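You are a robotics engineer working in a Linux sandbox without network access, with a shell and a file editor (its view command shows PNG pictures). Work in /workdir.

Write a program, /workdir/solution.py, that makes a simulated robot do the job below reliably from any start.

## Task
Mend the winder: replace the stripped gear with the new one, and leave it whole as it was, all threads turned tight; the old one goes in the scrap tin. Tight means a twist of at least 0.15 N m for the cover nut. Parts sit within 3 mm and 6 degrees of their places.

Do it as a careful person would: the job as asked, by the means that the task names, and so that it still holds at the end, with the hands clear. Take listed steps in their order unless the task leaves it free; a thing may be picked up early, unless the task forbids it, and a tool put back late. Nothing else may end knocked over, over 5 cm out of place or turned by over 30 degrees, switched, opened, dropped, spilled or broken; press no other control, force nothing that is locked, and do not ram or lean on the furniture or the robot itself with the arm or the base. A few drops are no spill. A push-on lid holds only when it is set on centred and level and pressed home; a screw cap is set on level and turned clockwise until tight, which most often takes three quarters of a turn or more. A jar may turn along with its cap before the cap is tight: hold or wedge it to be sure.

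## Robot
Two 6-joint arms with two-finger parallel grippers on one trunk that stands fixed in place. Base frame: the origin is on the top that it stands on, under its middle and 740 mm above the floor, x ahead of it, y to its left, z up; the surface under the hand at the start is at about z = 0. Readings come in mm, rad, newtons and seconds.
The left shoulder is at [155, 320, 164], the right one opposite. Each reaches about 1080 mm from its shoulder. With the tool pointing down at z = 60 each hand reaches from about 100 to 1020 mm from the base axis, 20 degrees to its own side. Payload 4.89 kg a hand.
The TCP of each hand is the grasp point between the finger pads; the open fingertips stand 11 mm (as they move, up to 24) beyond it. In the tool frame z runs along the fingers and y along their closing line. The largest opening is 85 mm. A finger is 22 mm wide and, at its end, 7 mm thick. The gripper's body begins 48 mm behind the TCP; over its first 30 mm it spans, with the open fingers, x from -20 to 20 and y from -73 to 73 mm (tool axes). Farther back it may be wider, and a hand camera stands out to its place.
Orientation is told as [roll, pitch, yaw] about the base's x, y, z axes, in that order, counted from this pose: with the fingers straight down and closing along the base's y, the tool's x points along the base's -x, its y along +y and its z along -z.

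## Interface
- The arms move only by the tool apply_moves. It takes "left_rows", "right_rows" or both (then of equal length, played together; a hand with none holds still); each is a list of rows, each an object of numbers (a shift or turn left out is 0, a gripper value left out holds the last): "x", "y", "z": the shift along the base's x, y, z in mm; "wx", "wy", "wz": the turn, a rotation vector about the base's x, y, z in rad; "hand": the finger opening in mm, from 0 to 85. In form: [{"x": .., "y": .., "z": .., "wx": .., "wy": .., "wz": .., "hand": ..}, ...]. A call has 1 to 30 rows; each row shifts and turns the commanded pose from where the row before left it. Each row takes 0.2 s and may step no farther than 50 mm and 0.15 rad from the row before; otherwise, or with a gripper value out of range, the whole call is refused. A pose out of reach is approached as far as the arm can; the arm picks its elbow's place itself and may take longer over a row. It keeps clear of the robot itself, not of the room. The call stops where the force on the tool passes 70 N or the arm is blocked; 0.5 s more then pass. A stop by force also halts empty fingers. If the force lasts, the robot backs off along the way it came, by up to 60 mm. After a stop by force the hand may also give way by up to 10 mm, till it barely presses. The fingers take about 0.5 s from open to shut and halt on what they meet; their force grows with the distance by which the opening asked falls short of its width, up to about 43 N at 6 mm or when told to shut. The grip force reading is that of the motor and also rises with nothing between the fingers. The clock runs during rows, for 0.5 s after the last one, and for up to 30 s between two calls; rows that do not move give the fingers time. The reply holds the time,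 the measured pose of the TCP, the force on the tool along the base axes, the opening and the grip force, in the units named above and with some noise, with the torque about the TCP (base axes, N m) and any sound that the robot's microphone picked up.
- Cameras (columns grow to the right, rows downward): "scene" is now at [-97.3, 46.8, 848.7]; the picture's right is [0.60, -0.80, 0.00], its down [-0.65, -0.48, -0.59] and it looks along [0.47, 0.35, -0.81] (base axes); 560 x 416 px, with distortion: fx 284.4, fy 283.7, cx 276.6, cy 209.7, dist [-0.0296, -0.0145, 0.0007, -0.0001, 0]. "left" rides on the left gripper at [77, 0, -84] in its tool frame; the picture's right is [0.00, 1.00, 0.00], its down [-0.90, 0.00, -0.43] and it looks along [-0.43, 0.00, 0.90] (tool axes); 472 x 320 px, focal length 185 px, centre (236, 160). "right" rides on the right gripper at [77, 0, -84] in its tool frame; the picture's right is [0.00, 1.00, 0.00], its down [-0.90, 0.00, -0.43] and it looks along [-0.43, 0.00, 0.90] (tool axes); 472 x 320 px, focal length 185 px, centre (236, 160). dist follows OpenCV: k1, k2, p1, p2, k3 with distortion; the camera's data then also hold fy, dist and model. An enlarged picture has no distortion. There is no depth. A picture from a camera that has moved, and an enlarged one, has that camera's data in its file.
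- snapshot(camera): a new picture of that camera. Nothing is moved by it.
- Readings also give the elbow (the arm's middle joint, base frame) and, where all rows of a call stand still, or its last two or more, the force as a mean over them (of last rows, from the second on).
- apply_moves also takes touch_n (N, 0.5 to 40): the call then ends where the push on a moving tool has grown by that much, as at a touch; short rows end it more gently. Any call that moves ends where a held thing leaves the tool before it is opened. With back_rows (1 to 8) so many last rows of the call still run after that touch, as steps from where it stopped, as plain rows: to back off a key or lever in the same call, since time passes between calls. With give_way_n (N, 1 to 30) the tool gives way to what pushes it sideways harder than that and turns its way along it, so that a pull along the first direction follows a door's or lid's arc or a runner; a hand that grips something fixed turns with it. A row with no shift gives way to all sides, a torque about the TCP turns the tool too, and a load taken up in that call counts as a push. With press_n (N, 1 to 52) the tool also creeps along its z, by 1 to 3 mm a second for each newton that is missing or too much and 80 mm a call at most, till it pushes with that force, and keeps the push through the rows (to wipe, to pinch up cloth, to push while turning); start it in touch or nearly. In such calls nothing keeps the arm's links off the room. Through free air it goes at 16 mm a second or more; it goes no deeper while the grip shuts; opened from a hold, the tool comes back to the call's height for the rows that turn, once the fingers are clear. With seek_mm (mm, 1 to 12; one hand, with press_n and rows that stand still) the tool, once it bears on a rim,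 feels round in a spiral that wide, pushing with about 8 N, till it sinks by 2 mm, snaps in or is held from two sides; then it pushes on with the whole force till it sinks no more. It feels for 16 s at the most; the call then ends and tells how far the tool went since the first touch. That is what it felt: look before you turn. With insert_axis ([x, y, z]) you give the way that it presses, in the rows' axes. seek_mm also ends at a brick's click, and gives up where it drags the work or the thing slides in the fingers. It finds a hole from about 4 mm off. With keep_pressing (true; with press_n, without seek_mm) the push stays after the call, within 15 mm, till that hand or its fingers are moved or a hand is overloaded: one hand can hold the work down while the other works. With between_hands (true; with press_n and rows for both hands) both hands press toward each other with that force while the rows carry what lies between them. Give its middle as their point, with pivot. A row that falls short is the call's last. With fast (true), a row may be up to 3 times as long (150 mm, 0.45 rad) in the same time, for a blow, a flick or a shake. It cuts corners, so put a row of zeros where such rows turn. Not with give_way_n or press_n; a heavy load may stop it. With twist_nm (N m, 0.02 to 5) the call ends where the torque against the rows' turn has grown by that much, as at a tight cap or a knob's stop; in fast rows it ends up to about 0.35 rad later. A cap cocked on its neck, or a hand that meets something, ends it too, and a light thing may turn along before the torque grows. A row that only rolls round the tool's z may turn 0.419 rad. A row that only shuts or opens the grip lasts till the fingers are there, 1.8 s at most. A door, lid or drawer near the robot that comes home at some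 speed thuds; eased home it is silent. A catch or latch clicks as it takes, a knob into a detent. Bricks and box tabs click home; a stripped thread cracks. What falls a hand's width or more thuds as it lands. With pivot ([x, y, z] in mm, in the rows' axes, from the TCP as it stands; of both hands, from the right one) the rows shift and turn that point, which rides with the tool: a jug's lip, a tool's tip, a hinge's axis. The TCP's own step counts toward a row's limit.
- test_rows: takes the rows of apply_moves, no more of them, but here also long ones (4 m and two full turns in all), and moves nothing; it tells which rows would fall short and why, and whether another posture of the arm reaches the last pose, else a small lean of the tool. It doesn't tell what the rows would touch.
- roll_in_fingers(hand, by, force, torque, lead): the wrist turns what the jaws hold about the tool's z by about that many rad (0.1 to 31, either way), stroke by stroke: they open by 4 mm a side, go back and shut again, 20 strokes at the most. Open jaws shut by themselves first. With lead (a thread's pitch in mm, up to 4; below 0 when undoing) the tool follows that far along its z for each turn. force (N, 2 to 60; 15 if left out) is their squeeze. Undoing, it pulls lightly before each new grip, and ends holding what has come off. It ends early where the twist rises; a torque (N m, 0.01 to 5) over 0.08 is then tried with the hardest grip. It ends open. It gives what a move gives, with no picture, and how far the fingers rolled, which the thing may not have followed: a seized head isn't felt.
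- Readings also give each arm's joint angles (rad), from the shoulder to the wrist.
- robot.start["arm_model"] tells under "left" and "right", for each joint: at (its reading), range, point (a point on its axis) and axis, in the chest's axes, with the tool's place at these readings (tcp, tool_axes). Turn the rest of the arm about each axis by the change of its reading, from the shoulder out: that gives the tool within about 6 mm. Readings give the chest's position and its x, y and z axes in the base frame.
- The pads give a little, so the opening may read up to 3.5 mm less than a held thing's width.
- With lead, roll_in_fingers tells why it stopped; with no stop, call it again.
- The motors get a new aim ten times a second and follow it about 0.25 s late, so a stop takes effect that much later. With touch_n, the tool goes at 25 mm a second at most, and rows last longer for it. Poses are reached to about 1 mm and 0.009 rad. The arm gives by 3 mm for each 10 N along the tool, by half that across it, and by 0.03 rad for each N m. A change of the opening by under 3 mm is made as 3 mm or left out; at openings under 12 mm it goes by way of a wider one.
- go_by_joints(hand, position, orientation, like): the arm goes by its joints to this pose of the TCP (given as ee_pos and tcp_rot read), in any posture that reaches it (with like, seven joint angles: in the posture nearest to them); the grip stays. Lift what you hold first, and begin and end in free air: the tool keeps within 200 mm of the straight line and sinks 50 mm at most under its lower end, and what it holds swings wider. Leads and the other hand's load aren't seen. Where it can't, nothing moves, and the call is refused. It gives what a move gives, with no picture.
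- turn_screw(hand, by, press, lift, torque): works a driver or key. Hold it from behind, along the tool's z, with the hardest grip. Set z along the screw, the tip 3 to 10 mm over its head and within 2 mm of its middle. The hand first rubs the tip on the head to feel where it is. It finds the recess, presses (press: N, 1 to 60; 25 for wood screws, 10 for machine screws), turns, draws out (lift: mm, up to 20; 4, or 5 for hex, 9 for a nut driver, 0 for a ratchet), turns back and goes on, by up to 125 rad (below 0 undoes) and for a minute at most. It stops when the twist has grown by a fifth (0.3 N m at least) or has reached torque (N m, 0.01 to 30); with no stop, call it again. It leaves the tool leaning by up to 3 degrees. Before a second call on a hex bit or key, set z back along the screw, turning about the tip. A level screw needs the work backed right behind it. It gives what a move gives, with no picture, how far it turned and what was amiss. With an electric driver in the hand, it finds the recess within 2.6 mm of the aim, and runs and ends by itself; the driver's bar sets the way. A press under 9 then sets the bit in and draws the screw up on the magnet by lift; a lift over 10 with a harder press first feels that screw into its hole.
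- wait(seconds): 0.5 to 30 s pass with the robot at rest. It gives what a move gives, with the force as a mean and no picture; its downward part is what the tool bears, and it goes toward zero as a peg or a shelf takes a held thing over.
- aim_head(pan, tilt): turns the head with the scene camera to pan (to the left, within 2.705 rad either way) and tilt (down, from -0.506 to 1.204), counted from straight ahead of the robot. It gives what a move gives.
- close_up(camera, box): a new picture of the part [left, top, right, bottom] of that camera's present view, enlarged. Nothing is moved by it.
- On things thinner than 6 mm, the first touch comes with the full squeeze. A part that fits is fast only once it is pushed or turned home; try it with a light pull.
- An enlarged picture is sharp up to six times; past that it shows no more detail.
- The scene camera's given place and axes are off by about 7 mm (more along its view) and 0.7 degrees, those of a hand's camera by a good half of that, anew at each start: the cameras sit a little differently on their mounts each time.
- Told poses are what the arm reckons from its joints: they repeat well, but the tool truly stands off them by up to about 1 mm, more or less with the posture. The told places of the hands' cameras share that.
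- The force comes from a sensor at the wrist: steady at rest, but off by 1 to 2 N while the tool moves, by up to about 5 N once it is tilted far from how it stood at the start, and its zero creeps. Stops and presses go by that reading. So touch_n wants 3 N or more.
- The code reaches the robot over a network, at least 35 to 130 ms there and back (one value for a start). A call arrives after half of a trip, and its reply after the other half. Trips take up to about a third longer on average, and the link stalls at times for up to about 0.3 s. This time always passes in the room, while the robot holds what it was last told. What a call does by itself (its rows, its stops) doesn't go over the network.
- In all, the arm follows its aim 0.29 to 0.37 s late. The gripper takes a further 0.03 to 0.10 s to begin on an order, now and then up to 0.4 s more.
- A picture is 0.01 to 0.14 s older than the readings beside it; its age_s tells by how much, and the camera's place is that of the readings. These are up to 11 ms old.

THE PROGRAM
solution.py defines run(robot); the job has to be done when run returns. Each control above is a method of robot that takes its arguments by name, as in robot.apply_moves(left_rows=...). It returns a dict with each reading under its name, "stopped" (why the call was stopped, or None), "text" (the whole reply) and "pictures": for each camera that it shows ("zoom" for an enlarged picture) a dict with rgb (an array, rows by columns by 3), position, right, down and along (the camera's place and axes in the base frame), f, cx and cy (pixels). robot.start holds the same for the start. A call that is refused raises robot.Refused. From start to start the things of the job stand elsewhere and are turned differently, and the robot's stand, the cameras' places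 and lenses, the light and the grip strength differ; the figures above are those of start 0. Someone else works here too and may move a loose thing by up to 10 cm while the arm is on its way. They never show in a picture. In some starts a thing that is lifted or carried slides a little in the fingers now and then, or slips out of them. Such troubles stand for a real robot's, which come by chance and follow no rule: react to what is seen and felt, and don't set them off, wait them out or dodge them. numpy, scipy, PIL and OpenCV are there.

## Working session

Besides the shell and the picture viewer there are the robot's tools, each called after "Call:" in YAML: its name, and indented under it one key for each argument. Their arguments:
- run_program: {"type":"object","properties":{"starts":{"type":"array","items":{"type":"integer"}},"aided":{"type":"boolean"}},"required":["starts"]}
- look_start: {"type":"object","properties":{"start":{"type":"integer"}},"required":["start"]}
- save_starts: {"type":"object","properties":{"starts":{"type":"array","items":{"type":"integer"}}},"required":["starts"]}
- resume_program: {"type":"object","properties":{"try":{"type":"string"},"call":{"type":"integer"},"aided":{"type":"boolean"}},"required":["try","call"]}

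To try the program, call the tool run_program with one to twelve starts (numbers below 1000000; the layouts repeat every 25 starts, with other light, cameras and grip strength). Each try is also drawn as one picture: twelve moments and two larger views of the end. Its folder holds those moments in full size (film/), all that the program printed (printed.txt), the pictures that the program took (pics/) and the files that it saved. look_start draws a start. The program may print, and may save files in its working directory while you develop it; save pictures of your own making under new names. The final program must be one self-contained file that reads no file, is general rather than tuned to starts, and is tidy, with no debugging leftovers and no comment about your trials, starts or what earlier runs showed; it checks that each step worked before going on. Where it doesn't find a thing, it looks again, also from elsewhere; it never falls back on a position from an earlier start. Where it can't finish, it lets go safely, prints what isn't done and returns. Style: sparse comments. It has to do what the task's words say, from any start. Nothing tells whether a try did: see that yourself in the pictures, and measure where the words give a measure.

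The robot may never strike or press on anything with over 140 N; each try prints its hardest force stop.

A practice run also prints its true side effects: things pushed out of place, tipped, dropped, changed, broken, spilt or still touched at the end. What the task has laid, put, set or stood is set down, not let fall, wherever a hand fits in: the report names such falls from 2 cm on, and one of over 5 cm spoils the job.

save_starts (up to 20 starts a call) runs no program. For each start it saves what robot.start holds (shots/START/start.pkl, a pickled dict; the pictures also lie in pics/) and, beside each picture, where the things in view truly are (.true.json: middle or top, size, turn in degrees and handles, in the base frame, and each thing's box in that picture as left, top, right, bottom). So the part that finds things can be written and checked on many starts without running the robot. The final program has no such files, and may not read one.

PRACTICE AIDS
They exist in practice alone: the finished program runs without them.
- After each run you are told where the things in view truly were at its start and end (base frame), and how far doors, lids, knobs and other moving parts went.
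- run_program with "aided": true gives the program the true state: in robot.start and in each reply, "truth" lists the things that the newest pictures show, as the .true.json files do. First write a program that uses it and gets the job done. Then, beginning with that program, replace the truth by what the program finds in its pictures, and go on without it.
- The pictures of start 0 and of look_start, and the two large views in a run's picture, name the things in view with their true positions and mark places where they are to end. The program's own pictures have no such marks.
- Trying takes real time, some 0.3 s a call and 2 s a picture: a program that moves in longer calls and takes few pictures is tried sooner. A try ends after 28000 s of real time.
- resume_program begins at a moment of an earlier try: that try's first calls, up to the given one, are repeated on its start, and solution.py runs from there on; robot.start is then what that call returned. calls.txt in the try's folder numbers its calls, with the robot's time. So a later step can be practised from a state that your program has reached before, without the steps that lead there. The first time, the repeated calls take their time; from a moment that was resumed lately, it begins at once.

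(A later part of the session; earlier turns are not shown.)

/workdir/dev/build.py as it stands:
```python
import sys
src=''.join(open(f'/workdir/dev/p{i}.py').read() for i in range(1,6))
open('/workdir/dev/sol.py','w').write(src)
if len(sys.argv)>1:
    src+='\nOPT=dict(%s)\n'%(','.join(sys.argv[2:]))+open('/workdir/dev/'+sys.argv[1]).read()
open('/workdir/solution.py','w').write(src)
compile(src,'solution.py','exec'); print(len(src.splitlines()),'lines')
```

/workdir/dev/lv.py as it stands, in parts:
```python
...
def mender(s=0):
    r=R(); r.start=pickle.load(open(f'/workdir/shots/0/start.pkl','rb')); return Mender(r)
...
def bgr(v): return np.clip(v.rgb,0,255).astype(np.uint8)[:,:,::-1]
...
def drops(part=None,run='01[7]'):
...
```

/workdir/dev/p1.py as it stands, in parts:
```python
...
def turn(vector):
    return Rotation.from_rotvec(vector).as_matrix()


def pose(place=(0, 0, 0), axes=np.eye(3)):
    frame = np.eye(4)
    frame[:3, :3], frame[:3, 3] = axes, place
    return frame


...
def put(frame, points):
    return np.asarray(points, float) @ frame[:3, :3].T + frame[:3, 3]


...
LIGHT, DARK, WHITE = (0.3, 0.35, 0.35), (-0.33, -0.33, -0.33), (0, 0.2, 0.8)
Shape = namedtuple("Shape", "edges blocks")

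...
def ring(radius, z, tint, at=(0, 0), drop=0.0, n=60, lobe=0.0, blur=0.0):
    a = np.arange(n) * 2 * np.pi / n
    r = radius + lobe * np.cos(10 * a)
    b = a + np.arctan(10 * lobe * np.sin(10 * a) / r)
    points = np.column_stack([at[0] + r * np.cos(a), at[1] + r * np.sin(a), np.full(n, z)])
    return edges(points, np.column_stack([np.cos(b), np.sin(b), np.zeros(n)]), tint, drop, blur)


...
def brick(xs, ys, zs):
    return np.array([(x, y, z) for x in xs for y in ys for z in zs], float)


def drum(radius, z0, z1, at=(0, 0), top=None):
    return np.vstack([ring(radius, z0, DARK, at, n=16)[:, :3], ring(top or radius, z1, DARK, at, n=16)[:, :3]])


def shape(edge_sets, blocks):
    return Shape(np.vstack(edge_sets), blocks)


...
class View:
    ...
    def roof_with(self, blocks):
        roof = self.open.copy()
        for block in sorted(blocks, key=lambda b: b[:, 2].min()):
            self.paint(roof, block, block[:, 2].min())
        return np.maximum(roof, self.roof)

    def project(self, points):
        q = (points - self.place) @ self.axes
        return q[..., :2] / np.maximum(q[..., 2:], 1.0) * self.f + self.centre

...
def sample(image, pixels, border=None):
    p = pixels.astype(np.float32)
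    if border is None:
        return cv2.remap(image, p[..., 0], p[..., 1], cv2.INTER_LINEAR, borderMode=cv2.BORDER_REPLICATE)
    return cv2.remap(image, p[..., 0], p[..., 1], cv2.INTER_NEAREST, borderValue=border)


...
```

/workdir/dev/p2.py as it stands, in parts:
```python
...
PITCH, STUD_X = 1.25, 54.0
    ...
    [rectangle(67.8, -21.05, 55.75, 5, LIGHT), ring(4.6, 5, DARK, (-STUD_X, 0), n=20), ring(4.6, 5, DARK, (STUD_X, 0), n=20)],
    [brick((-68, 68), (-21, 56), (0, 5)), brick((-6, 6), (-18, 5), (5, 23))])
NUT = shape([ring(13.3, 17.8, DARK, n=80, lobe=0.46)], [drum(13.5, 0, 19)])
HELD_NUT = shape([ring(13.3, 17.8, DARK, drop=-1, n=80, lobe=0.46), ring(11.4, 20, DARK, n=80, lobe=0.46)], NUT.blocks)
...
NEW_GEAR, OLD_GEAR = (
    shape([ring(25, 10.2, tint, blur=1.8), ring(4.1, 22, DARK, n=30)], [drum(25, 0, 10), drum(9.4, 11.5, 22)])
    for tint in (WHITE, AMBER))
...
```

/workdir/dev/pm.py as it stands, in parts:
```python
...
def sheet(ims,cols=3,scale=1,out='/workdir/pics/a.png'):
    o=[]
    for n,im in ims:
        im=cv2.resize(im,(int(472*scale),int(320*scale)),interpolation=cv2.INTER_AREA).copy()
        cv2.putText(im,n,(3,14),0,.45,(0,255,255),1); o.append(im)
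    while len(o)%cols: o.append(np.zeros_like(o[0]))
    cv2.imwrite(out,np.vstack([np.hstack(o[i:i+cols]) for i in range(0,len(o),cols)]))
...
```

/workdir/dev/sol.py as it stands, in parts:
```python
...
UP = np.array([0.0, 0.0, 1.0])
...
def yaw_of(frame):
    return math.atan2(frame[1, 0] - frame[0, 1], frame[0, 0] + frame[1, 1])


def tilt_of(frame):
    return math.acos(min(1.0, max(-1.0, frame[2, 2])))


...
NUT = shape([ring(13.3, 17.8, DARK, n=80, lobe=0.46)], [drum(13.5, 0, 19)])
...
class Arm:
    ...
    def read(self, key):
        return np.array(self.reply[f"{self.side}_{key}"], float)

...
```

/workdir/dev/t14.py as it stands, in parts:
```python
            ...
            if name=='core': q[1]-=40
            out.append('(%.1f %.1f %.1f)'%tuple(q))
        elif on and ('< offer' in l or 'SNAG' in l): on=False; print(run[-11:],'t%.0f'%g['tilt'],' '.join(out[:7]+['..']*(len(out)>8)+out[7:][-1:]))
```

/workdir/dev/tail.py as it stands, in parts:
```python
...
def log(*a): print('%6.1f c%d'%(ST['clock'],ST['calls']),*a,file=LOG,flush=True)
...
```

View /workdir/pics/a.png

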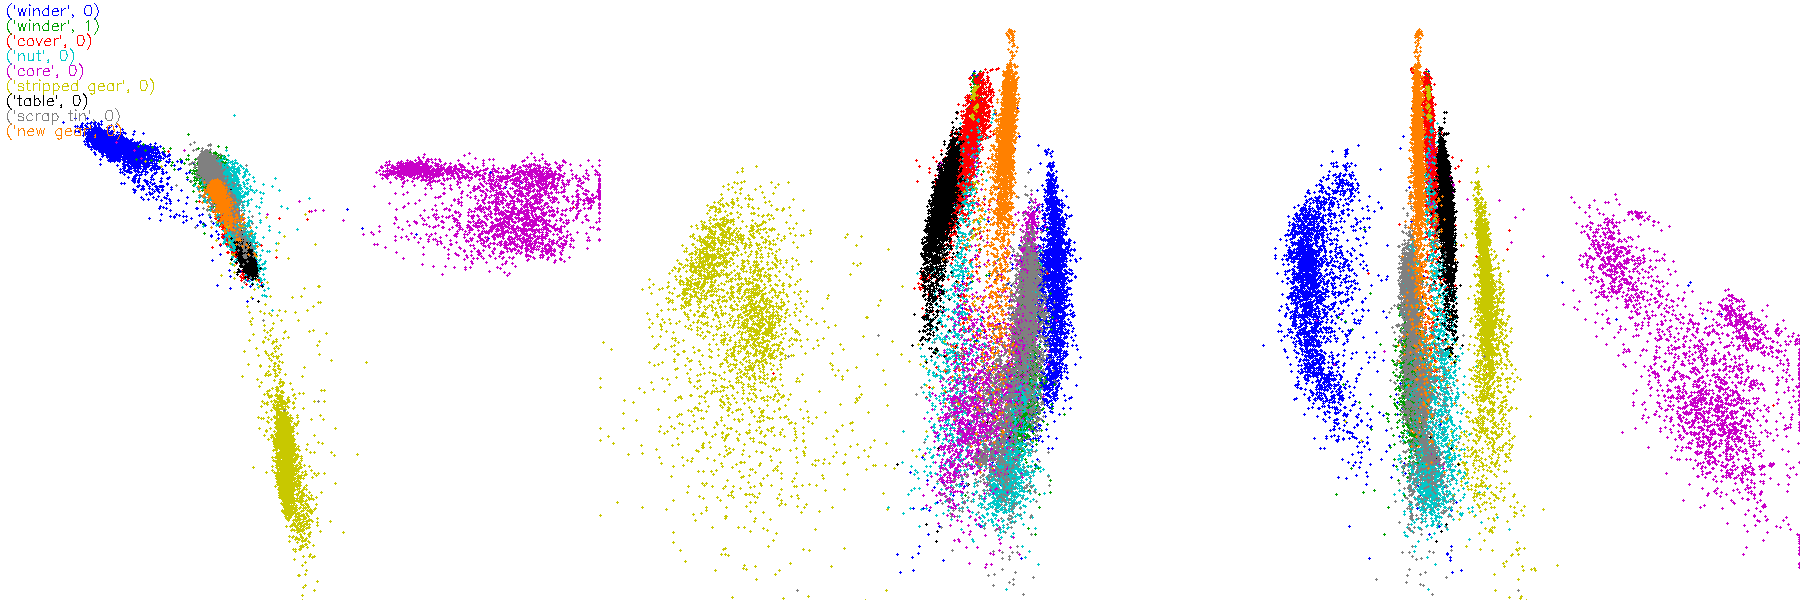

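```bash
cd /workdir/dev; cp -r ../dev /workdir/dev_bak_016 2>/dev/null; python3 - <<'E'
import re
s=open('p1.py').read()
s=s.replace('''Shape = namedtuple("Shape", "edges blocks")''','''Shape = namedtuple("Shape", "edges blocks holes", defaults=[()])''')
s=s.replace('''def shape(edge_sets, blocks):
    return Shape(np.vstack(edge_sets), blocks)
''','''def shape(edge_sets, blocks, holes=()):
    """`holes` are (radius, place, z) on the upper face; they go right through."""
    mouths = [(side, ring(radius, z * (side > 0), DARK, at, n=12)[:, :3]) for radius, at, z in holes for side in (-1, 1)]
    return Shape(np.vstack(edge_sets), blocks, mouths)
''')
s+='''

# Finding a part that may lie any way up, by its colour and its outline

def likeness(view, colour):
    """From 1, where the picture lies within the colour's bounds of brightness, redness and blueness, to -1."""
    level = np.log(view.soft + 6)
    tone = np.dstack([level.mean(2), level[..., 0] - level[..., 1], level[..., 2] - level[..., 1]])
    low, high = np.float32(colour).T
    return np.clip(np.minimum(tone - low, high - tone) / np.float32([0.2, 0.03, 0.03]), -1, 1).min(2)


def blobs(colour, size, views, others, centre, cell=5.0):
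    """Points where all views agree on a patch of this colour and size, the clearest first."""
    steps, levels = np.arange(-520, 521, cell), np.arange(10.0, 100, 12)
    grid = np.stack(np.meshgrid(centre[0] + steps, centre[1] + steps, levels, indexing="ij"), -1)
    marks = np.zeros(grid.shape[:3], np.float32)
    layers = [(view, likeness(view, colour), view.roof_with(others)) for view in views]
    for k, z in enumerate(levels):
        plans = []
        for view, like, roof in layers:
            uv = view.project(grid[:, :, k])
            plans.append(np.where(sample(roof, uv, 999) < z, sample(like, uv), np.float32(2)))
        plan = np.where(np.sum(np.less(plans, 2), 0) > 1, np.min(plans, 0), np.float32(-1))
        marks[..., k] = cv2.GaussianBlur(plan, (0, 0), 0.5 * size / cell) - cv2.GaussianBlur(plan, (0, 0), 1.3 * size / cell)
    while marks.max() > 0.3:
        best = np.unravel_index(np.argmax(marks), marks.shape)
        marks[np.linalg.norm(grid[..., :2] - grid[best][:2], axis=3) < 1.5 * size + 8] = 0
        yield grid[best]


class Silhouettes:
    """Rates frames of a shape by how well its outline parts its colour from the rest, in views around a point."""

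    SIZE = 144

    def __init__(self, form, colour, views, others, point):
        self.form, self.patches = form, []
        corners = np.vstack(form.blocks)
        self.middle = (corners.min(0) + corners.max(0)) / 2
        self.span = np.linalg.norm(corners - self.middle, axis=1).max()
        for view in views:
            scale = self.SIZE / (3 * self.span + 20) * ((point - view.place) @ view.axes[:, 2]) / view.f[0]
            shift = self.SIZE / 2 - scale * view.project(point)
            uv = (np.stack(np.meshgrid(*[np.arange(self.SIZE)] * 2), -1) - shift) / scale
            like = sample(likeness(view, colour), uv) * (sample(view.roof_with(others), uv, 999) < point[2])
            self.patches.append((view, scale, shift, like))

    def rate(self, frame):
        marks = []
        for view, scale, shift, like in self.patches:
            def corners(points):
                return np.int32(8 * (view.project(put(frame, points)) * scale + shift))
            inside = np.zeros(like.shape, np.uint8)
            for block in self.form.blocks:
                cv2.fillConvexPoly(inside, cv2.convexHull(corners(block)), 1, shift=3)
            for side, mouth in self.form.holes:
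                if side * (view.place - frame[:3, 3]) @ frame[:3, 2] > 0:
                    cv2.fillConvexPoly(inside, corners(mouth), 0, shift=3)
            rim = cv2.dilate(inside, np.ones((9, 9))) - inside
            marks.append(cv2.mean(like, inside)[0] - cv2.mean(like, rim)[0])
        return np.mean(marks) / 2

    def polish(self, frame, sizes):
        """Shifts and turns the frame by ever smaller steps while that helps; returns the mark and the frame."""
        mark = self.rate(frame)
        for size in sizes:
            for _ in range(8):
                before = mark
                for step in np.vstack([np.eye(6), -np.eye(6)]) * size:
                    middle = put(frame, self.middle)
                    trial = pose(middle + step[:3] * self.span, turn(step[3:] * 2.5)) @ pose(-middle) @ frame
                    mark, frame = max((mark, frame), (self.rate(trial), trial), key=lambda option: option[0])
                if mark == before:
                    break
        return mark, frame

    def best(self, point, attitudes):
        tries = [(0, pose(point, axes) @ pose(-self.middle)) for axes in attitudes]
        for count, sizes in ((None, (0.12,)), (5, (0.06, 0.03)), (2, (0.03, 0.015, 0.007))):
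            tries = sorted((self.polish(frame, sizes) for _, frame in tries[:count]), key=lambda option: -option[0])
        return tries[0]
'''
open('p1.py','w').write(s)
s=open('p2.py').read()
s=s.replace('''brick((-6, 6), (-18, 5), (5, 23))])''','''brick((-6, 6), (-18, 5), (5, 23))],
    [(4.6, (-STUD_X, 0), 5), (4.6, (STUD_X, 0), 5), (6, (0, 40), 5)])''')
s=s.replace('''[drum(13.5, 0, 19)])''','''[drum(7.5, 0, 6), np.vstack([drum(10, 5, 8, top=13.3), drum(13.3, 18, 20, top=11.4)])])''')
s=s.replace('''drum(9.4, 11.5, 22)])''','''drum(9.4, 11.5, 22)], [(4.1, (0, 0), 22)])''')
open('p2.py','w').write(s)
E
python3 build.py tail.py; cat > t16.py <<'E'
from lv import *
COL={7:((2,6),(.5,3),(-.6,.4)),2:((2.5,6),(.1,.5),(-2,-.55)),3:((4.25,6),(-.13,.05),(-.125,.05)),4:((4.6,6),(-.06,.06),(-.245,-.1)),5:((1,4.3),(-.2,.2),(-.19,.2))}; COL[6]=COL[5]
SZ={7:24,2:22,3:22,4:50,5:12,6:12}
if __name__=='__main__':
    ims=[]
    for p,n in (((4,),5),((3,),4),((5,6),9),((7,),2)):
        for d in drops(p)[:n]:
            v=d['zoom'][0]; l=likeness(v,COL[d['part']]); im=bgr(v).copy(); im[...,1]=(l*100+128); ims.append((d['tag'],im))
    sheet(ims,5,.8)
E
python3 t16.py
```

```text
1358 lines
```

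View /workdir/pics/a.png

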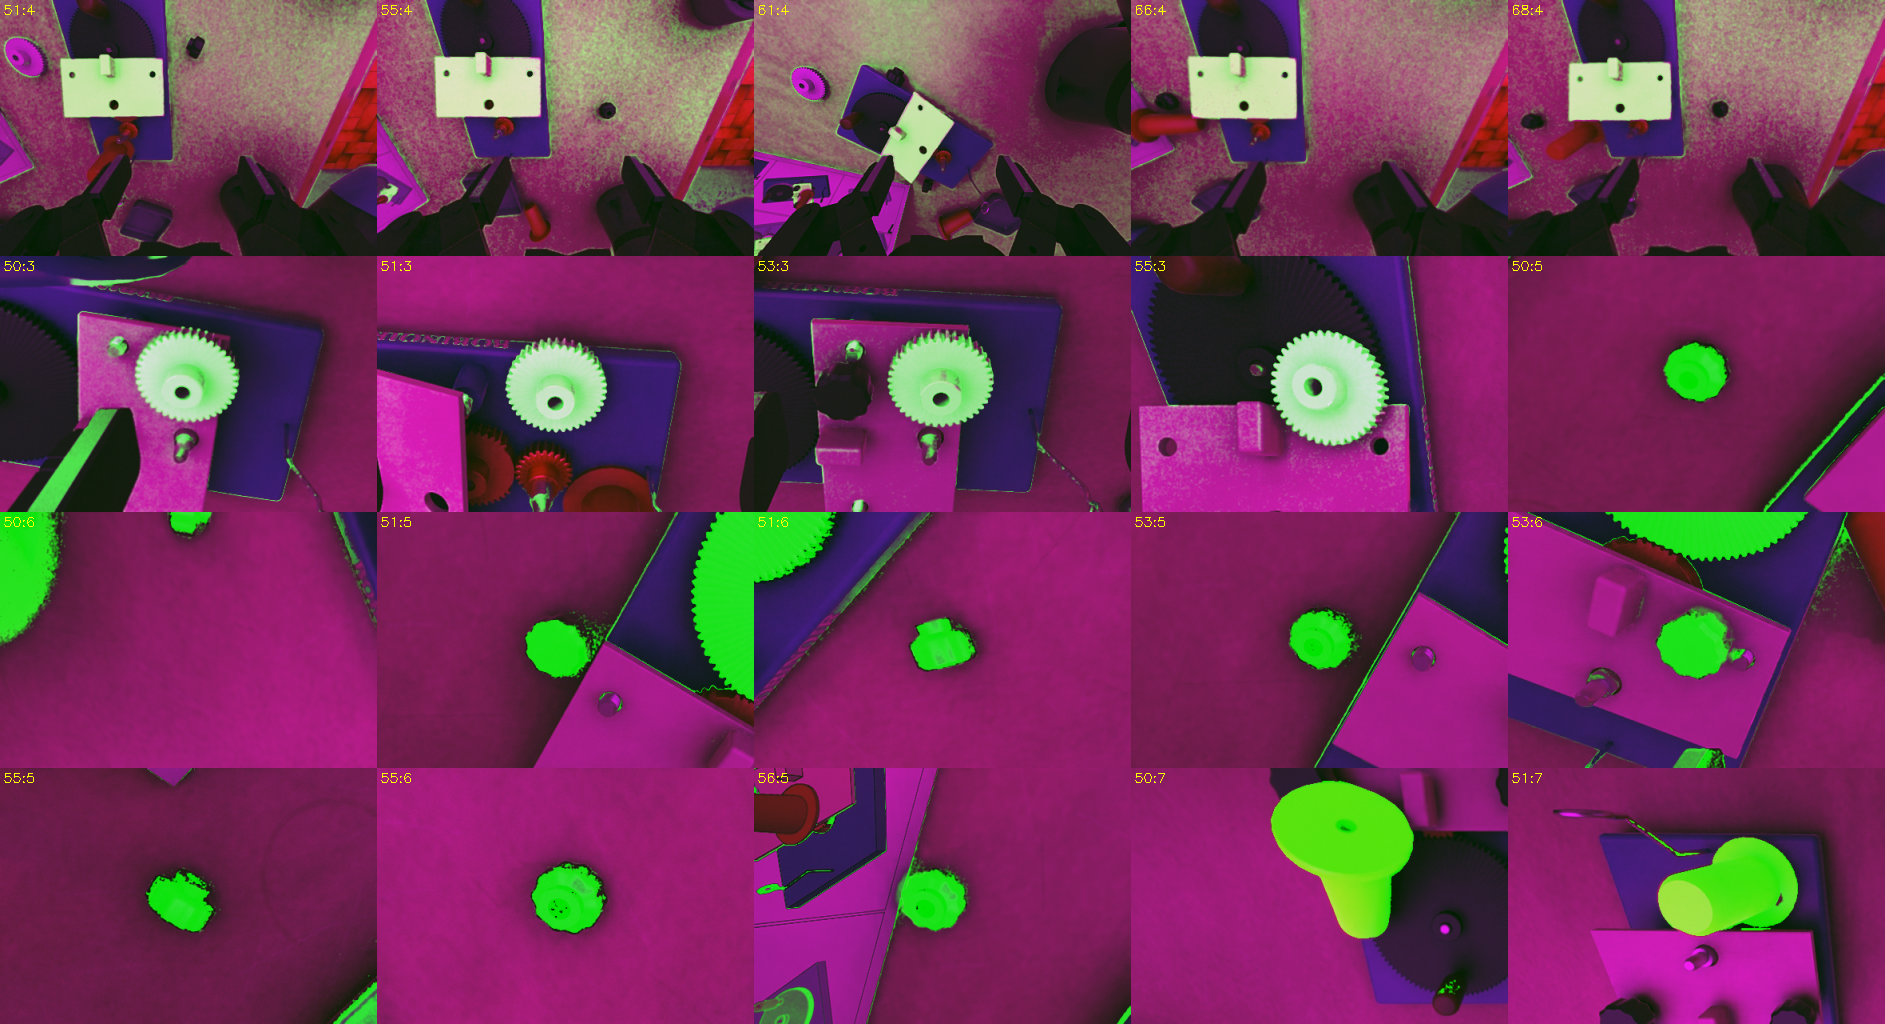

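```bash
cd /workdir/dev; sed -i 's/4:((4.6,6),(-.06,.06),(-.245,-.1))/4:((4.7,6),(-.06,.055),(-.225,-.1))/' t16.py; cat > t17.py <<'E'
from t16 import *
m=mender(); OFF={3:(0,0,11),4:(0,17.4,11.5),5:(0,0,10),6:(0,0,10),7:(0,0,39)}
def att(part):
    if not part.round: return [turn(UP*y) for y in np.arange(12)*np.pi/6]
    return [turn(UP*y)@turn((0,t,0)) for t,n in ((0,1),(.8,6),(1.6,8),(2.4,6),(np.pi,1)) for y in np.arange(n)*2*np.pi/n]
sel=eval(sys.argv[2]) if len(sys.argv)>2 else (0,1,2)
for d in drops(eval(sys.argv[1])):
    p=m.parts[d['part']]; c=np.array(d['true']['centre'])
    if c[2]<0: continue
    oth=[put(f,b) for i,f in enumerate(d['frames']) if f is not None and i!=d['part'] for b in m.parts[i].form.blocks]
    t=time.time(); ix=[i for i in sel if i<len(d['wide'])]
    import itertools
    bs=list(itertools.islice(blobs(COL[d['part']],SZ[d['part']],[d['wide'][i] for i in ix],oth,d['frames'][0][:2,3]),6))
    if not bs: print(d['tag'],'no blob'); continue
    k=int(np.argmin([np.linalg.norm((b-c)[:2]) for b in bs])); t1=time.time()-t
    S=Silhouettes(p.form,COL[d['part']],[d['zoom'][i] for i in ix],oth,bs[k]); mark,f=S.best(bs[k],att(p))
    print(d['tag'],'blob %d/%d'%(k,len(bs)),(bs[k]-c).round(0),'mark %.2f'%mark,'err',(put(f,OFF[d['part']])-c).round(1),'tilt %.0f/%d'%(np.degrees(tilt_of(f)),d['true']['tilt']),'' if p.round else 'yaw %.0f/%d'%(np.degrees(yaw_of(f)),d['true']['yaw']+90),'%.1f %.1f'%(t1,time.time()-t-t1))
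E
python3 t17.py "(5,6)" & python3 t17.py "(3,4,7)" > /tmp/o2; wait; cat /tmp/o2
```

```text
50:5 blob 1/6 [-2. -0.  0.] mark 0.80 err [ 0.  -1.4 -2.7] tilt 25/180  0.3 0.5
50:6 blob 0/6 [ 1. -1.  9.] mark 0.35 err [-0.7 -0.8  3.3] tilt 79/90  0.3 0.7
51:5 blob 2/6 [-1. -2. 12.] mark 0.68 err [-1.5 -2.1  6.4] tilt 33/0  0.2 0.6
51:6 blob 1/6 [ 0. -0. -3.] mark 0.80 err [-0.5 -0.7  0.3] tilt 83/90  0.2 0.5
53:5 blob 0/6 [-0.  2.  0.] mark 0.78 err [-0.3  1.2 -3.3] tilt 23/180  0.2 0.5
53:6 blob 2/6 [ 40. -90.  36.] mark 0.00 err [ 42.2 -90.2  36. ] tilt 0/1  0.2 0.3
55:5 blob 0/6 [-0.  1.  9.] mark 0.75 err [ 0.8 -0.4  0.9] tilt 97/90  0.2 0.7
55:6 blob 1/6 [ 3. -1.  0.] mark 0.81 err [ 1.   0.5 -5. ] tilt 28/180  0.2 0.6
56:5 blob 0/6 [3. 8. 0.] mark 0.66 err [1.1 2.  0.9] tilt 171/180  0.2 0.7
61:5 blob 0/6 [ 0. -4.  9.] mark 0.60 err [-0.9  0.2  4.6] tilt 103/90  0.2 0.6
61:6 blob 3/6 [ 2. -0.  9.] mark 0.71 err [ 0.3 -0.2  2.2] tilt 103/90  0.3 0.5
62:5 blob 0/6 [-3. -0. -2.] mark 0.65 err [ 0.3 -1.  -0.5] tilt 63/53  0.2 0.3
62:6 blob 0/6 [ 3. -2. 12.] mark 0.59 err [1.1 2.5 3.4] tilt 68/1  0.2 0.4
65:5 blob 0/6 [-2.  4. -3.] mark 0.82 err [-0.7 -0.4 -0.8] tilt 88/90  0.2 0.4
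66:5 blob 0/6 [ 0. -1.  0.] mark 0.78 err [ 0.1 -0.8 -3. ] tilt 21/180  0.2 0.3
68:5 blob 4/6 [ 3. -0.  9.] mark 0.72 err [-0.6  1.4  0.9] tilt 99/90  0.2 0.5
68:6 blob 0/6 [ 3.  3. -2.] mark 0.71 err [ 2.5  4.5 -1.3] tilt 64/47  0.2 0.3
70:5 blob 0/6 [ 2.  1. -3.] mark 0.58 err [ 1.6 -1.4  4.9] tilt 158/90  0.2 0.4
50:3 blob 2/6 [ 1. -3.  0.] mark 0.75 err [-0.1 -0.7  2.5] tilt 2/1  0.3 0.7
50:7 blob 0/4 [ 9. 17. 19.] mark 0.94 err [ 0.9 -1.3 -0.7] tilt 126/127  0.2 0.4
51:3 blob 0/6 [  4.   1. -19.] mark 0.82 err [-0.1 -0.6  1.9] tilt 1/0  0.2 0.5
51:4 blob 0/4 [ 19.   2. -21.] mark 0.77 err [-0.1 -0.5 -0.3] tilt 21/21 yaw 0/1 0.2 0.4
51:7 blob 0/3 [ -2.  -0. -35.] mark 0.61 err [  0.8  -0.1 -72.1] tilt 180/0  0.1 0.4
53:3 blob 0/6 [  2.   1. -12.] mark 0.79 err [ 0.7 -0.2  1.5] tilt 1/1  0.2 0.5
53:7 blob 0/3 [-17.  13.   1.] mark 0.92 err [-0.2 -0.7 -1.9] tilt 99/100  0.1 0.4
55:3 blob 0/6 [ 0.  1. 12.] mark 0.73 err [ 0.4 -1.9  3. ] tilt 17/14  0.2 0.5
55:4 blob 0/5 [20.  3.  2.] mark 0.72 err [ 0.7 -1.5  0.1] tilt 23/24 yaw 0/0 0.2 0.4
55:7 blob 0/3 [-1. 12.  1.] mark 0.82 err [ 1.4 -0.4 -2.7] tilt 99/100  0.1 0.4
56:7 blob 0/2 [ -1. -17.   1.] mark 0.89 err [ 0.   0.8 -0.9] tilt 100/101  0.1 0.4
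58:3 blob 0/6 [-9. -4. 11.] mark 0.65 err [-1.1 -0.5  1.8] tilt 3/0  0.2 0.5
58:7 blob 0/3 [-17.  -4.   1.] mark 0.91 err [ 0.6 -1.5 -0.9] tilt 100/101  0.1 0.4
61:3 blob 1/6 [-2.  4.  9.] mark 0.62 err [-0.5 -0.5  1. ] tilt 21/23  0.2 0.5
61:4 blob 0/3 [13.  6.  2.] mark 0.67 err [-0.2 -0.2 -0.4] tilt 24/23 yaw 0/1 0.1 0.4
61:7 blob 0/2 [19. -8.  1.] mark 0.93 err [-0.6  0.4 -1.4] tilt 101/100  0.1 0.4
62:3 blob 0/6 [  3.   4. -20.] mark 0.71 err [ 0.  -0.3  1.1] tilt 2/5  0.2 0.5
62:7 blob 0/3 [13. 15. 13.] mark 0.89 err [ 0.4  0.9 -0.7] tilt 102/101  0.1 0.3
65:7 blob 0/2 [ 6. 12.  1.] mark 0.93 err [-0.1 -1.3 -1.6] tilt 98/101  0.1 0.4
66:3 blob 0/6 [-1.  3. 11.] mark 0.73 err [-0.6 -1.5  2.8] tilt 19/17  0.2 0.5
66:4 blob 0/2 [-17.   2.   3.] mark 0.83 err [ 0.5  1.2 -0.6] tilt 19/21 yaw 0/0 0.1 0.4
66:7 blob 0/4 [ 16.  -5. -37.] mark 0.94 err [ 0.6 -0.4 -1.3] tilt 23/23  0.2 0.4
68:3 blob 1/6 [ 299. -178.   31.] mark 0.00 err [ 298.8 -177.7   31. ] tilt 0/139  0.2 0.2
68:4 blob 0/4 [10.  5.  1.] mark 0.83 err [0.9 1.6 1. ] tilt 24/26 yaw -1/0 0.2 0.4
68:7 blob 0/3 [  0.   2. -29.] mark 0.91 err [-1.1  0.5 -1.1] tilt 0/0  0.2 0.5
70:7 blob 0/3 [18. -5. 13.] mark 0.92 err [ 0.2  0.5 -1. ] tilt 126/126  0.1 0.4
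```

```bash
cd /workdir/dev; python3 - <<'E'
from t16 import *
ims=[]
for d in drops((5,6))+drops((3,))[-1:]:
    if d['true']['centre'][2]<0: continue
    v=d['zoom'][2]; u=v.project(np.array(d['true']['centre'],float)); r=int((22 if d['part']>3 else 40)*v.f[0]/np.linalg.norm(v.place-d['true']['centre']))
    lg=np.log(v.soft+6); L=lg.mean(2); b=lg[...,2]-lg[...,1]
    for X in (np.clip((L-2.2)/3,0,1),np.clip((b+.35)/.5,0,1)):
        im=cv2.applyColorMap((X*255).astype(np.uint8),cv2.COLORMAP_TURBO)
        ims.append((d['tag']+' t%d'%d['true']['tilt'],cv2.getRectSubPix(im,(int(2*r*1.475),2*r),tuple(map(float,u)))))
bar=cv2.applyColorMap(np.tile(np.linspace(0,255,472).astype(np.uint8),(320,1)),cv2.COLORMAP_TURBO); ims.append(('L 2.2..5.2  b -.35...15',bar))
sheet(ims,8,.48)
E
```

```text
(no output)
```

View /workdir/pics/a.png

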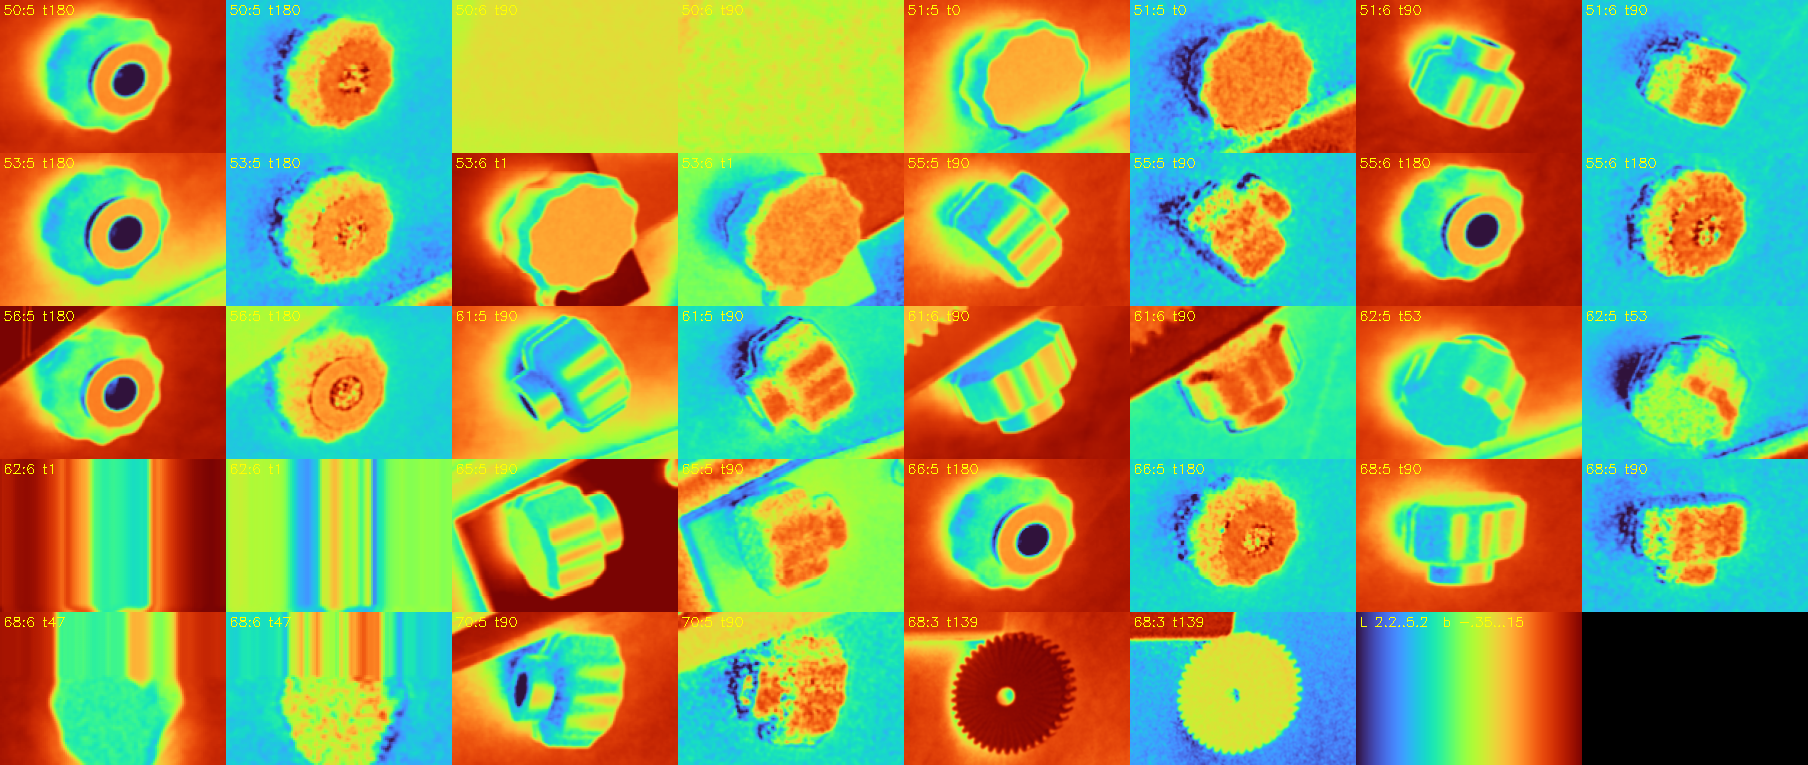

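```bash
cd /workdir/dev; python3 - <<'E'
s=open('p1.py').read()
s=s.replace('''def shape(edge_sets, blocks, holes=()):
    """`holes` are (radius, place, z) on the upper face; they go right through."""
    mouths = [(side, ring(radius, z * (side > 0), DARK, at, n=12)[:, :3]) for radius, at, z in holes for side in (-1, 1)]
    return Shape(np.vstack(edge_sets), blocks, mouths)
''','''def mouth(radius, z, at=(0, 0)):
    """The rim of a hole; it opens downward if it lies at z = 0, else upward."""
    return ring(radius, z, DARK, at, n=12)[:, :3]


def shape(edge_sets, blocks, holes=()):
    return Shape(np.vstack(edge_sets), blocks, holes)
''')
s=s.replace('''    """From 1, where the picture lies within the colour's bounds of brightness, redness and blueness, to -1."""''','''    """From 1, where the picture is within one of the colour's bounds of (brightness, redness, blueness), to -1."""''')
s=s.replace('''    low, high = np.float32(colour).T
    return np.clip(np.minimum(tone - low, high - tone) / np.float32([0.2, 0.03, 0.03]), -1, 1).min(2)
''','''    margins = [np.minimum(tone - low, high - tone) / np.float32([0.2, 0.03, 0.03]) for low, high in np.float32(colour)]
    return np.clip(np.min(margins, 3).max(0), -1, 1)
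''')
s=s.replace('''            for side, mouth in self.form.holes:
                if side * (view.place - frame[:3, 3]) @ frame[:3, 2] > 0:
                    cv2.fillConvexPoly(inside, corners(mouth), 0, shift=3)
''','''            from_above = (view.place - frame[:3, 3]) @ frame[:3, 2] > 0
            for hole in self.form.holes:
                if from_above == (hole[0, 2] > 0):
                    cv2.fillConvexPoly(inside, corners(hole), 0, shift=3)
''')
s=s.replace('''        corners = np.vstack(form.blocks)
        self.middle = (corners.min(0) + corners.max(0)) / 2
        self.span = np.linalg.norm(corners - self.middle, axis=1).max()
''','''        self.corners = np.vstack(form.blocks)
        self.middle = (self.corners.min(0) + self.corners.max(0)) / 2
        self.span = np.linalg.norm(self.corners - self.middle, axis=1).max()
        self.propped = any(cv2.pointPolygonTest(cv2.convexHull(np.float32(block[:, :2])), tuple(point[:2]), True) > -self.span
                           for block in others)
''')
s=s.replace('''    def polish(self, frame, sizes):''','''    def rested(self, frame):
        """The frame set on the table, or only kept out of it where something else may bear the shape."""
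        lowest = put(frame, self.corners)[:, 2].min()
        return pose(-UP * (min(lowest, 0) if self.propped else lowest)) @ frame

    def polish(self, frame, sizes):''')
s=s.replace('''trial = pose(middle + step[:3] * self.span, turn(step[3:] * 2.5)) @ pose(-middle) @ frame''','''trial = self.rested(pose(middle + step[:3] * self.span, turn(step[3:] * 2.5)) @ pose(-middle) @ frame)''')
s=s.replace('''tries = [(0, pose(point, axes) @ pose(-self.middle)) for axes in attitudes]''','''tries = [(0, self.rested(pose(point, axes) @ pose(-self.middle))) for axes in attitudes]''')
open('p1.py','w').write(s)
s=open('p2.py').read()
s=s.replace('''[(4.6, (-STUD_X, 0), 5), (4.6, (STUD_X, 0), 5), (6, (0, 40), 5)])''','''[mouth(4.6, 5, (-STUD_X, 0)), mouth(4.6, 5, (STUD_X, 0)), mouth(6, 5, (0, 40))])''')
s=s.replace('''top=11.4)])])''','''top=11.4)])], [mouth(4, 0)])''')
s=s.replace('''[(4.1, (0, 0), 22)])''','''[mouth(3.5, 0), mouth(3.5, 22)])''')
open('p2.py','w').write(s)
s=open('t16.py').read()
s=s.replace(s.split('\n')[1],'''COL={7:[((2,.5,-.6),(6,3,.4))],2:[((2.5,.1,-2),(6,.5,-.55))],3:[((4.3,-.13,-.125),(6,.05,.05))],4:[((4.7,-.06,-.225),(6,.055,-.1))],5:[((2.6,-.2,-.5),(3.85,.25,.2)),((2.6,-.2,-.12),(4.6,.2,.2))]}; COL[6]=COL[5]''')
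open('t16.py','w').write(s)
E
python3 build.py tail.py; python3 t17.py "(5,6)" "(0,1,2,3)" & python3 t17.py "(3,7)" "(0,1,2,3)" | grep "51:7\|:3" > /tmp/o2; wait; cat /tmp/o2
```

```text
1369 lines
50:5 blob 1/6 [ 3. -0.  0.] mark 0.80 err [0.9 0.2 0.3] tilt 179/180  0.3 0.7
50:6 blob 0/6 [ 6. -1. 21.] mark 0.34 err [-0.4 -0.4  0.3] tilt 89/90  0.2 0.6
51:5 blob 1/6 [-1. -2. 12.] mark 0.49 err [-0.  -1.6  5.1] tilt 27/0  0.3 0.6
51:6 blob 0/6 [ 0. -0. -3.] mark 0.81 err [ 0.4 -0.8  0.2] tilt 90/90  0.3 0.6
53:5 blob 0/6 [-150.  -33.   48.] mark 0.00 err [-150.3  -33.3   48. ] tilt 0/180  0.3 0.3
53:6 blob 0/6 [ 0. -0.  0.] mark 0.81 err [ 0.8 -0.9  3.2] tilt 24/1  0.3 0.7
55:5 blob 0/6 [-0.  1. -3.] mark 0.70 err [-0.6  2.9 -0.8] tilt 48/90  0.2 0.5
55:6 blob 5/6 [128. -76.  48.] mark 0.00 err [127.9 -76.3  48. ] tilt 0/180  0.3 0.3
56:5 blob 0/6 [3. 3. 0.] mark 0.63 err [0.6 1.7 0. ] tilt 180/180  0.2 0.6
61:5 blob 1/6 [ 0. -4.  9.] mark 0.62 err [0.2 0.1 0.3] tilt 88/90  0.3 0.5
61:6 blob 3/6 [-3. -0. -3.] mark 0.75 err [-0.5  0.   0.5] tilt 93/90  0.2 0.6
62:5 blob 1/6 [-3. -0. -2.] mark 0.64 err [ 0.5  0.8 -0.1] tilt 54/53  0.3 0.5
62:6 blob 2/6 [ 3. -2. 12.] mark 0.62 err [ 1.  -1.   2.9] tilt 24/1  0.2 0.7
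65:5 blob 1/6 [-2. -1. -3.] mark 0.85 err [-0.3 -0.3 -0.8] tilt 87/90  0.3 0.6
66:5 blob 0/6 [ 0. -1.  0.] mark 0.79 err [0.5 0.6 0. ] tilt 180/180  0.3 0.6
68:5 blob 1/6 [ 3.  5. -3.] mark 0.78 err [0.4 1.4 0.2] tilt 87/90  0.3 0.6
68:6 blob 0/6 [ 3.  3. -2.] mark 0.73 err [0.5 1.6 0.1] tilt 49/47  0.2 0.5
70:5 blob 0/6 [ 2.  1. -3.] mark 0.61 err [0.1 0.8 0.4] tilt 85/90  0.3 0.5
50:3 blob 3/6 [ 1. -3. 12.] mark 0.67 err [-0.1 -0.   1.3] tilt 0/1  0.3 0.8
51:3 blob 1/6 [  4.   1. -19.] mark 0.83 err [-0.5 -0.   1.9] tilt 2/0  0.2 0.9
51:7 blob 0/5 [  3.  -0. -35.] mark 0.72 err [ 0.4 -0.  -1.4] tilt 0/0  0.4 0.5
53:3 blob 0/6 [  2.   1. -12.] mark 0.75 err [ 0.3 -0.2  1.5] tilt 2/1  0.2 0.7
55:3 blob 0/6 [ 0.  1. 12.] mark 0.73 err [ 1.  -1.5  2.6] tilt 16/14  0.2 0.6
58:3 blob 1/6 [-9. -4. 11.] mark 0.59 err [-0.7 -0.1  0.3] tilt 3/0  0.3 0.8
61:3 blob 1/6 [-2.  4.  9.] mark 0.61 err [-0.5 -0.3  0.4] tilt 21/23  0.2 0.7
62:3 blob 0/6 [  3.   4. -20.] mark 0.67 err [ -0.4  -0.5 -10.2] tilt 179/5  0.2 0.7
66:3 blob 0/6 [-1.  3. 11.] mark 0.72 err [-0.4 -0.6  2.4] tilt 17/17  0.2 0.7
68:3 blob 5/6 [ 284. -178.   43.] mark 0.00 err [ 283.8 -177.7   -4. ] tilt 0/139  0.2 0.2
```

```bash
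cd /workdir/dev; python3 - <<'E'
from t16 import *
from scipy.optimize import minimize
m=mender(); S=[]
for d in drops((5,6)):
    c=np.array(d['true']['centre'],float)
    if c[2]<0 or d['tag']=='50:6': continue
    oth=[put(f,b) for i,f in enumerate(d['frames']) if f is not None and i!=d['part'] for b in m.parts[i].form.blocks]
    s=Silhouettes(NUT,COL[5],d['zoom'],oth,c); t=np.radians(d['true']['tilt'])
    mark,f=max((s.polish(pose(c,turn(UP*y)@turn((0,t,0)))@pose((0,0,-10)),(.03,.015)) for y in np.arange(16)*np.pi/8),key=lambda o:o[0])
    print(d['tag'],'%.2f'%mark,'%.0f/%d'%(np.degrees(tilt_of(f)),d['true']['tilt']),(put(f,(0,0,10))-c).round(1),end=' | ')
    if abs(tilt_of(f)-t)<.15: S.append([s,f])
def form(x): return Shape(NUT.edges,[drum(x[0],0,7),np.vstack([drum(x[1],x[2],x[3],top=x[4]),drum(x[4],x[5],20,top=x[6])])],[mouth(x[7],0)])
def cost(x):
    F=form(x)
    for s,f in S: s.form=F
    return -np.mean([s.rate(f) for s,f in S])
x=np.array([7.5,10,5,8,13.3,18,11.4,4])
for it in range(2):
    r=minimize(cost,x,method='Powell',options=dict(xtol=.05,ftol=1e-3,maxfev=500),bounds=[(v-2,v+2) for v in x]); x=r.x; print('\n',x,r.fun); cost(x)
    for e in S: e[1]=e[0].polish(e[1],(.015,.007))[1]
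E
```

```text
50:5 0.80 180/180 [0.9 0.2 0. ] | 51:5 0.46 21/0 [-0.   0.7  2. ] | 51:6 0.81 90/90 [ 0.5 -0.9  0.3] | 53:5 0.63 180/180 [0.9 0.7 0. ] | 53:6 0.80 10/1 [ 0.5 -0.2  1.4] | 55:5 0.70 53/90 [-0.5  3.3 -1. ] | 55:6 0.83 180/180 [ 0.9 -0.5  0. ] | 56:5 0.63 180/180 [0.9 1.6 0. ] | 61:5 0.61 87/90 [0.2 0.  0.3] | 61:6 0.75 92/90 [-0.5 -0.2  0.5] | 62:5 0.64 53/53 [ 0.7  0.7 -0.1] | 62:6 0.62 23/1 [ 0.7 -0.9  2.8] | 65:5 0.85 87/90 [-0.2 -0.2 -0.7] | 66:5 0.78 180/180 [0.5 0.5 0. ] | 68:5 0.79 87/90 [0.5 1.4 0.2] | 68:6 0.73 51/47 [0.7 1.6 0. ] | 70:5 0.61 86/90 [-0.   0.9  0.2] | 
 [ 7.96  9.57  4.65  8.67 13.72 19.12 10.54  3.47] -0.7497188524288079

 [ 7.97  9.6   4.18  8.87 13.73 19.13 10.59  3.45] -0.7527650816534615
```

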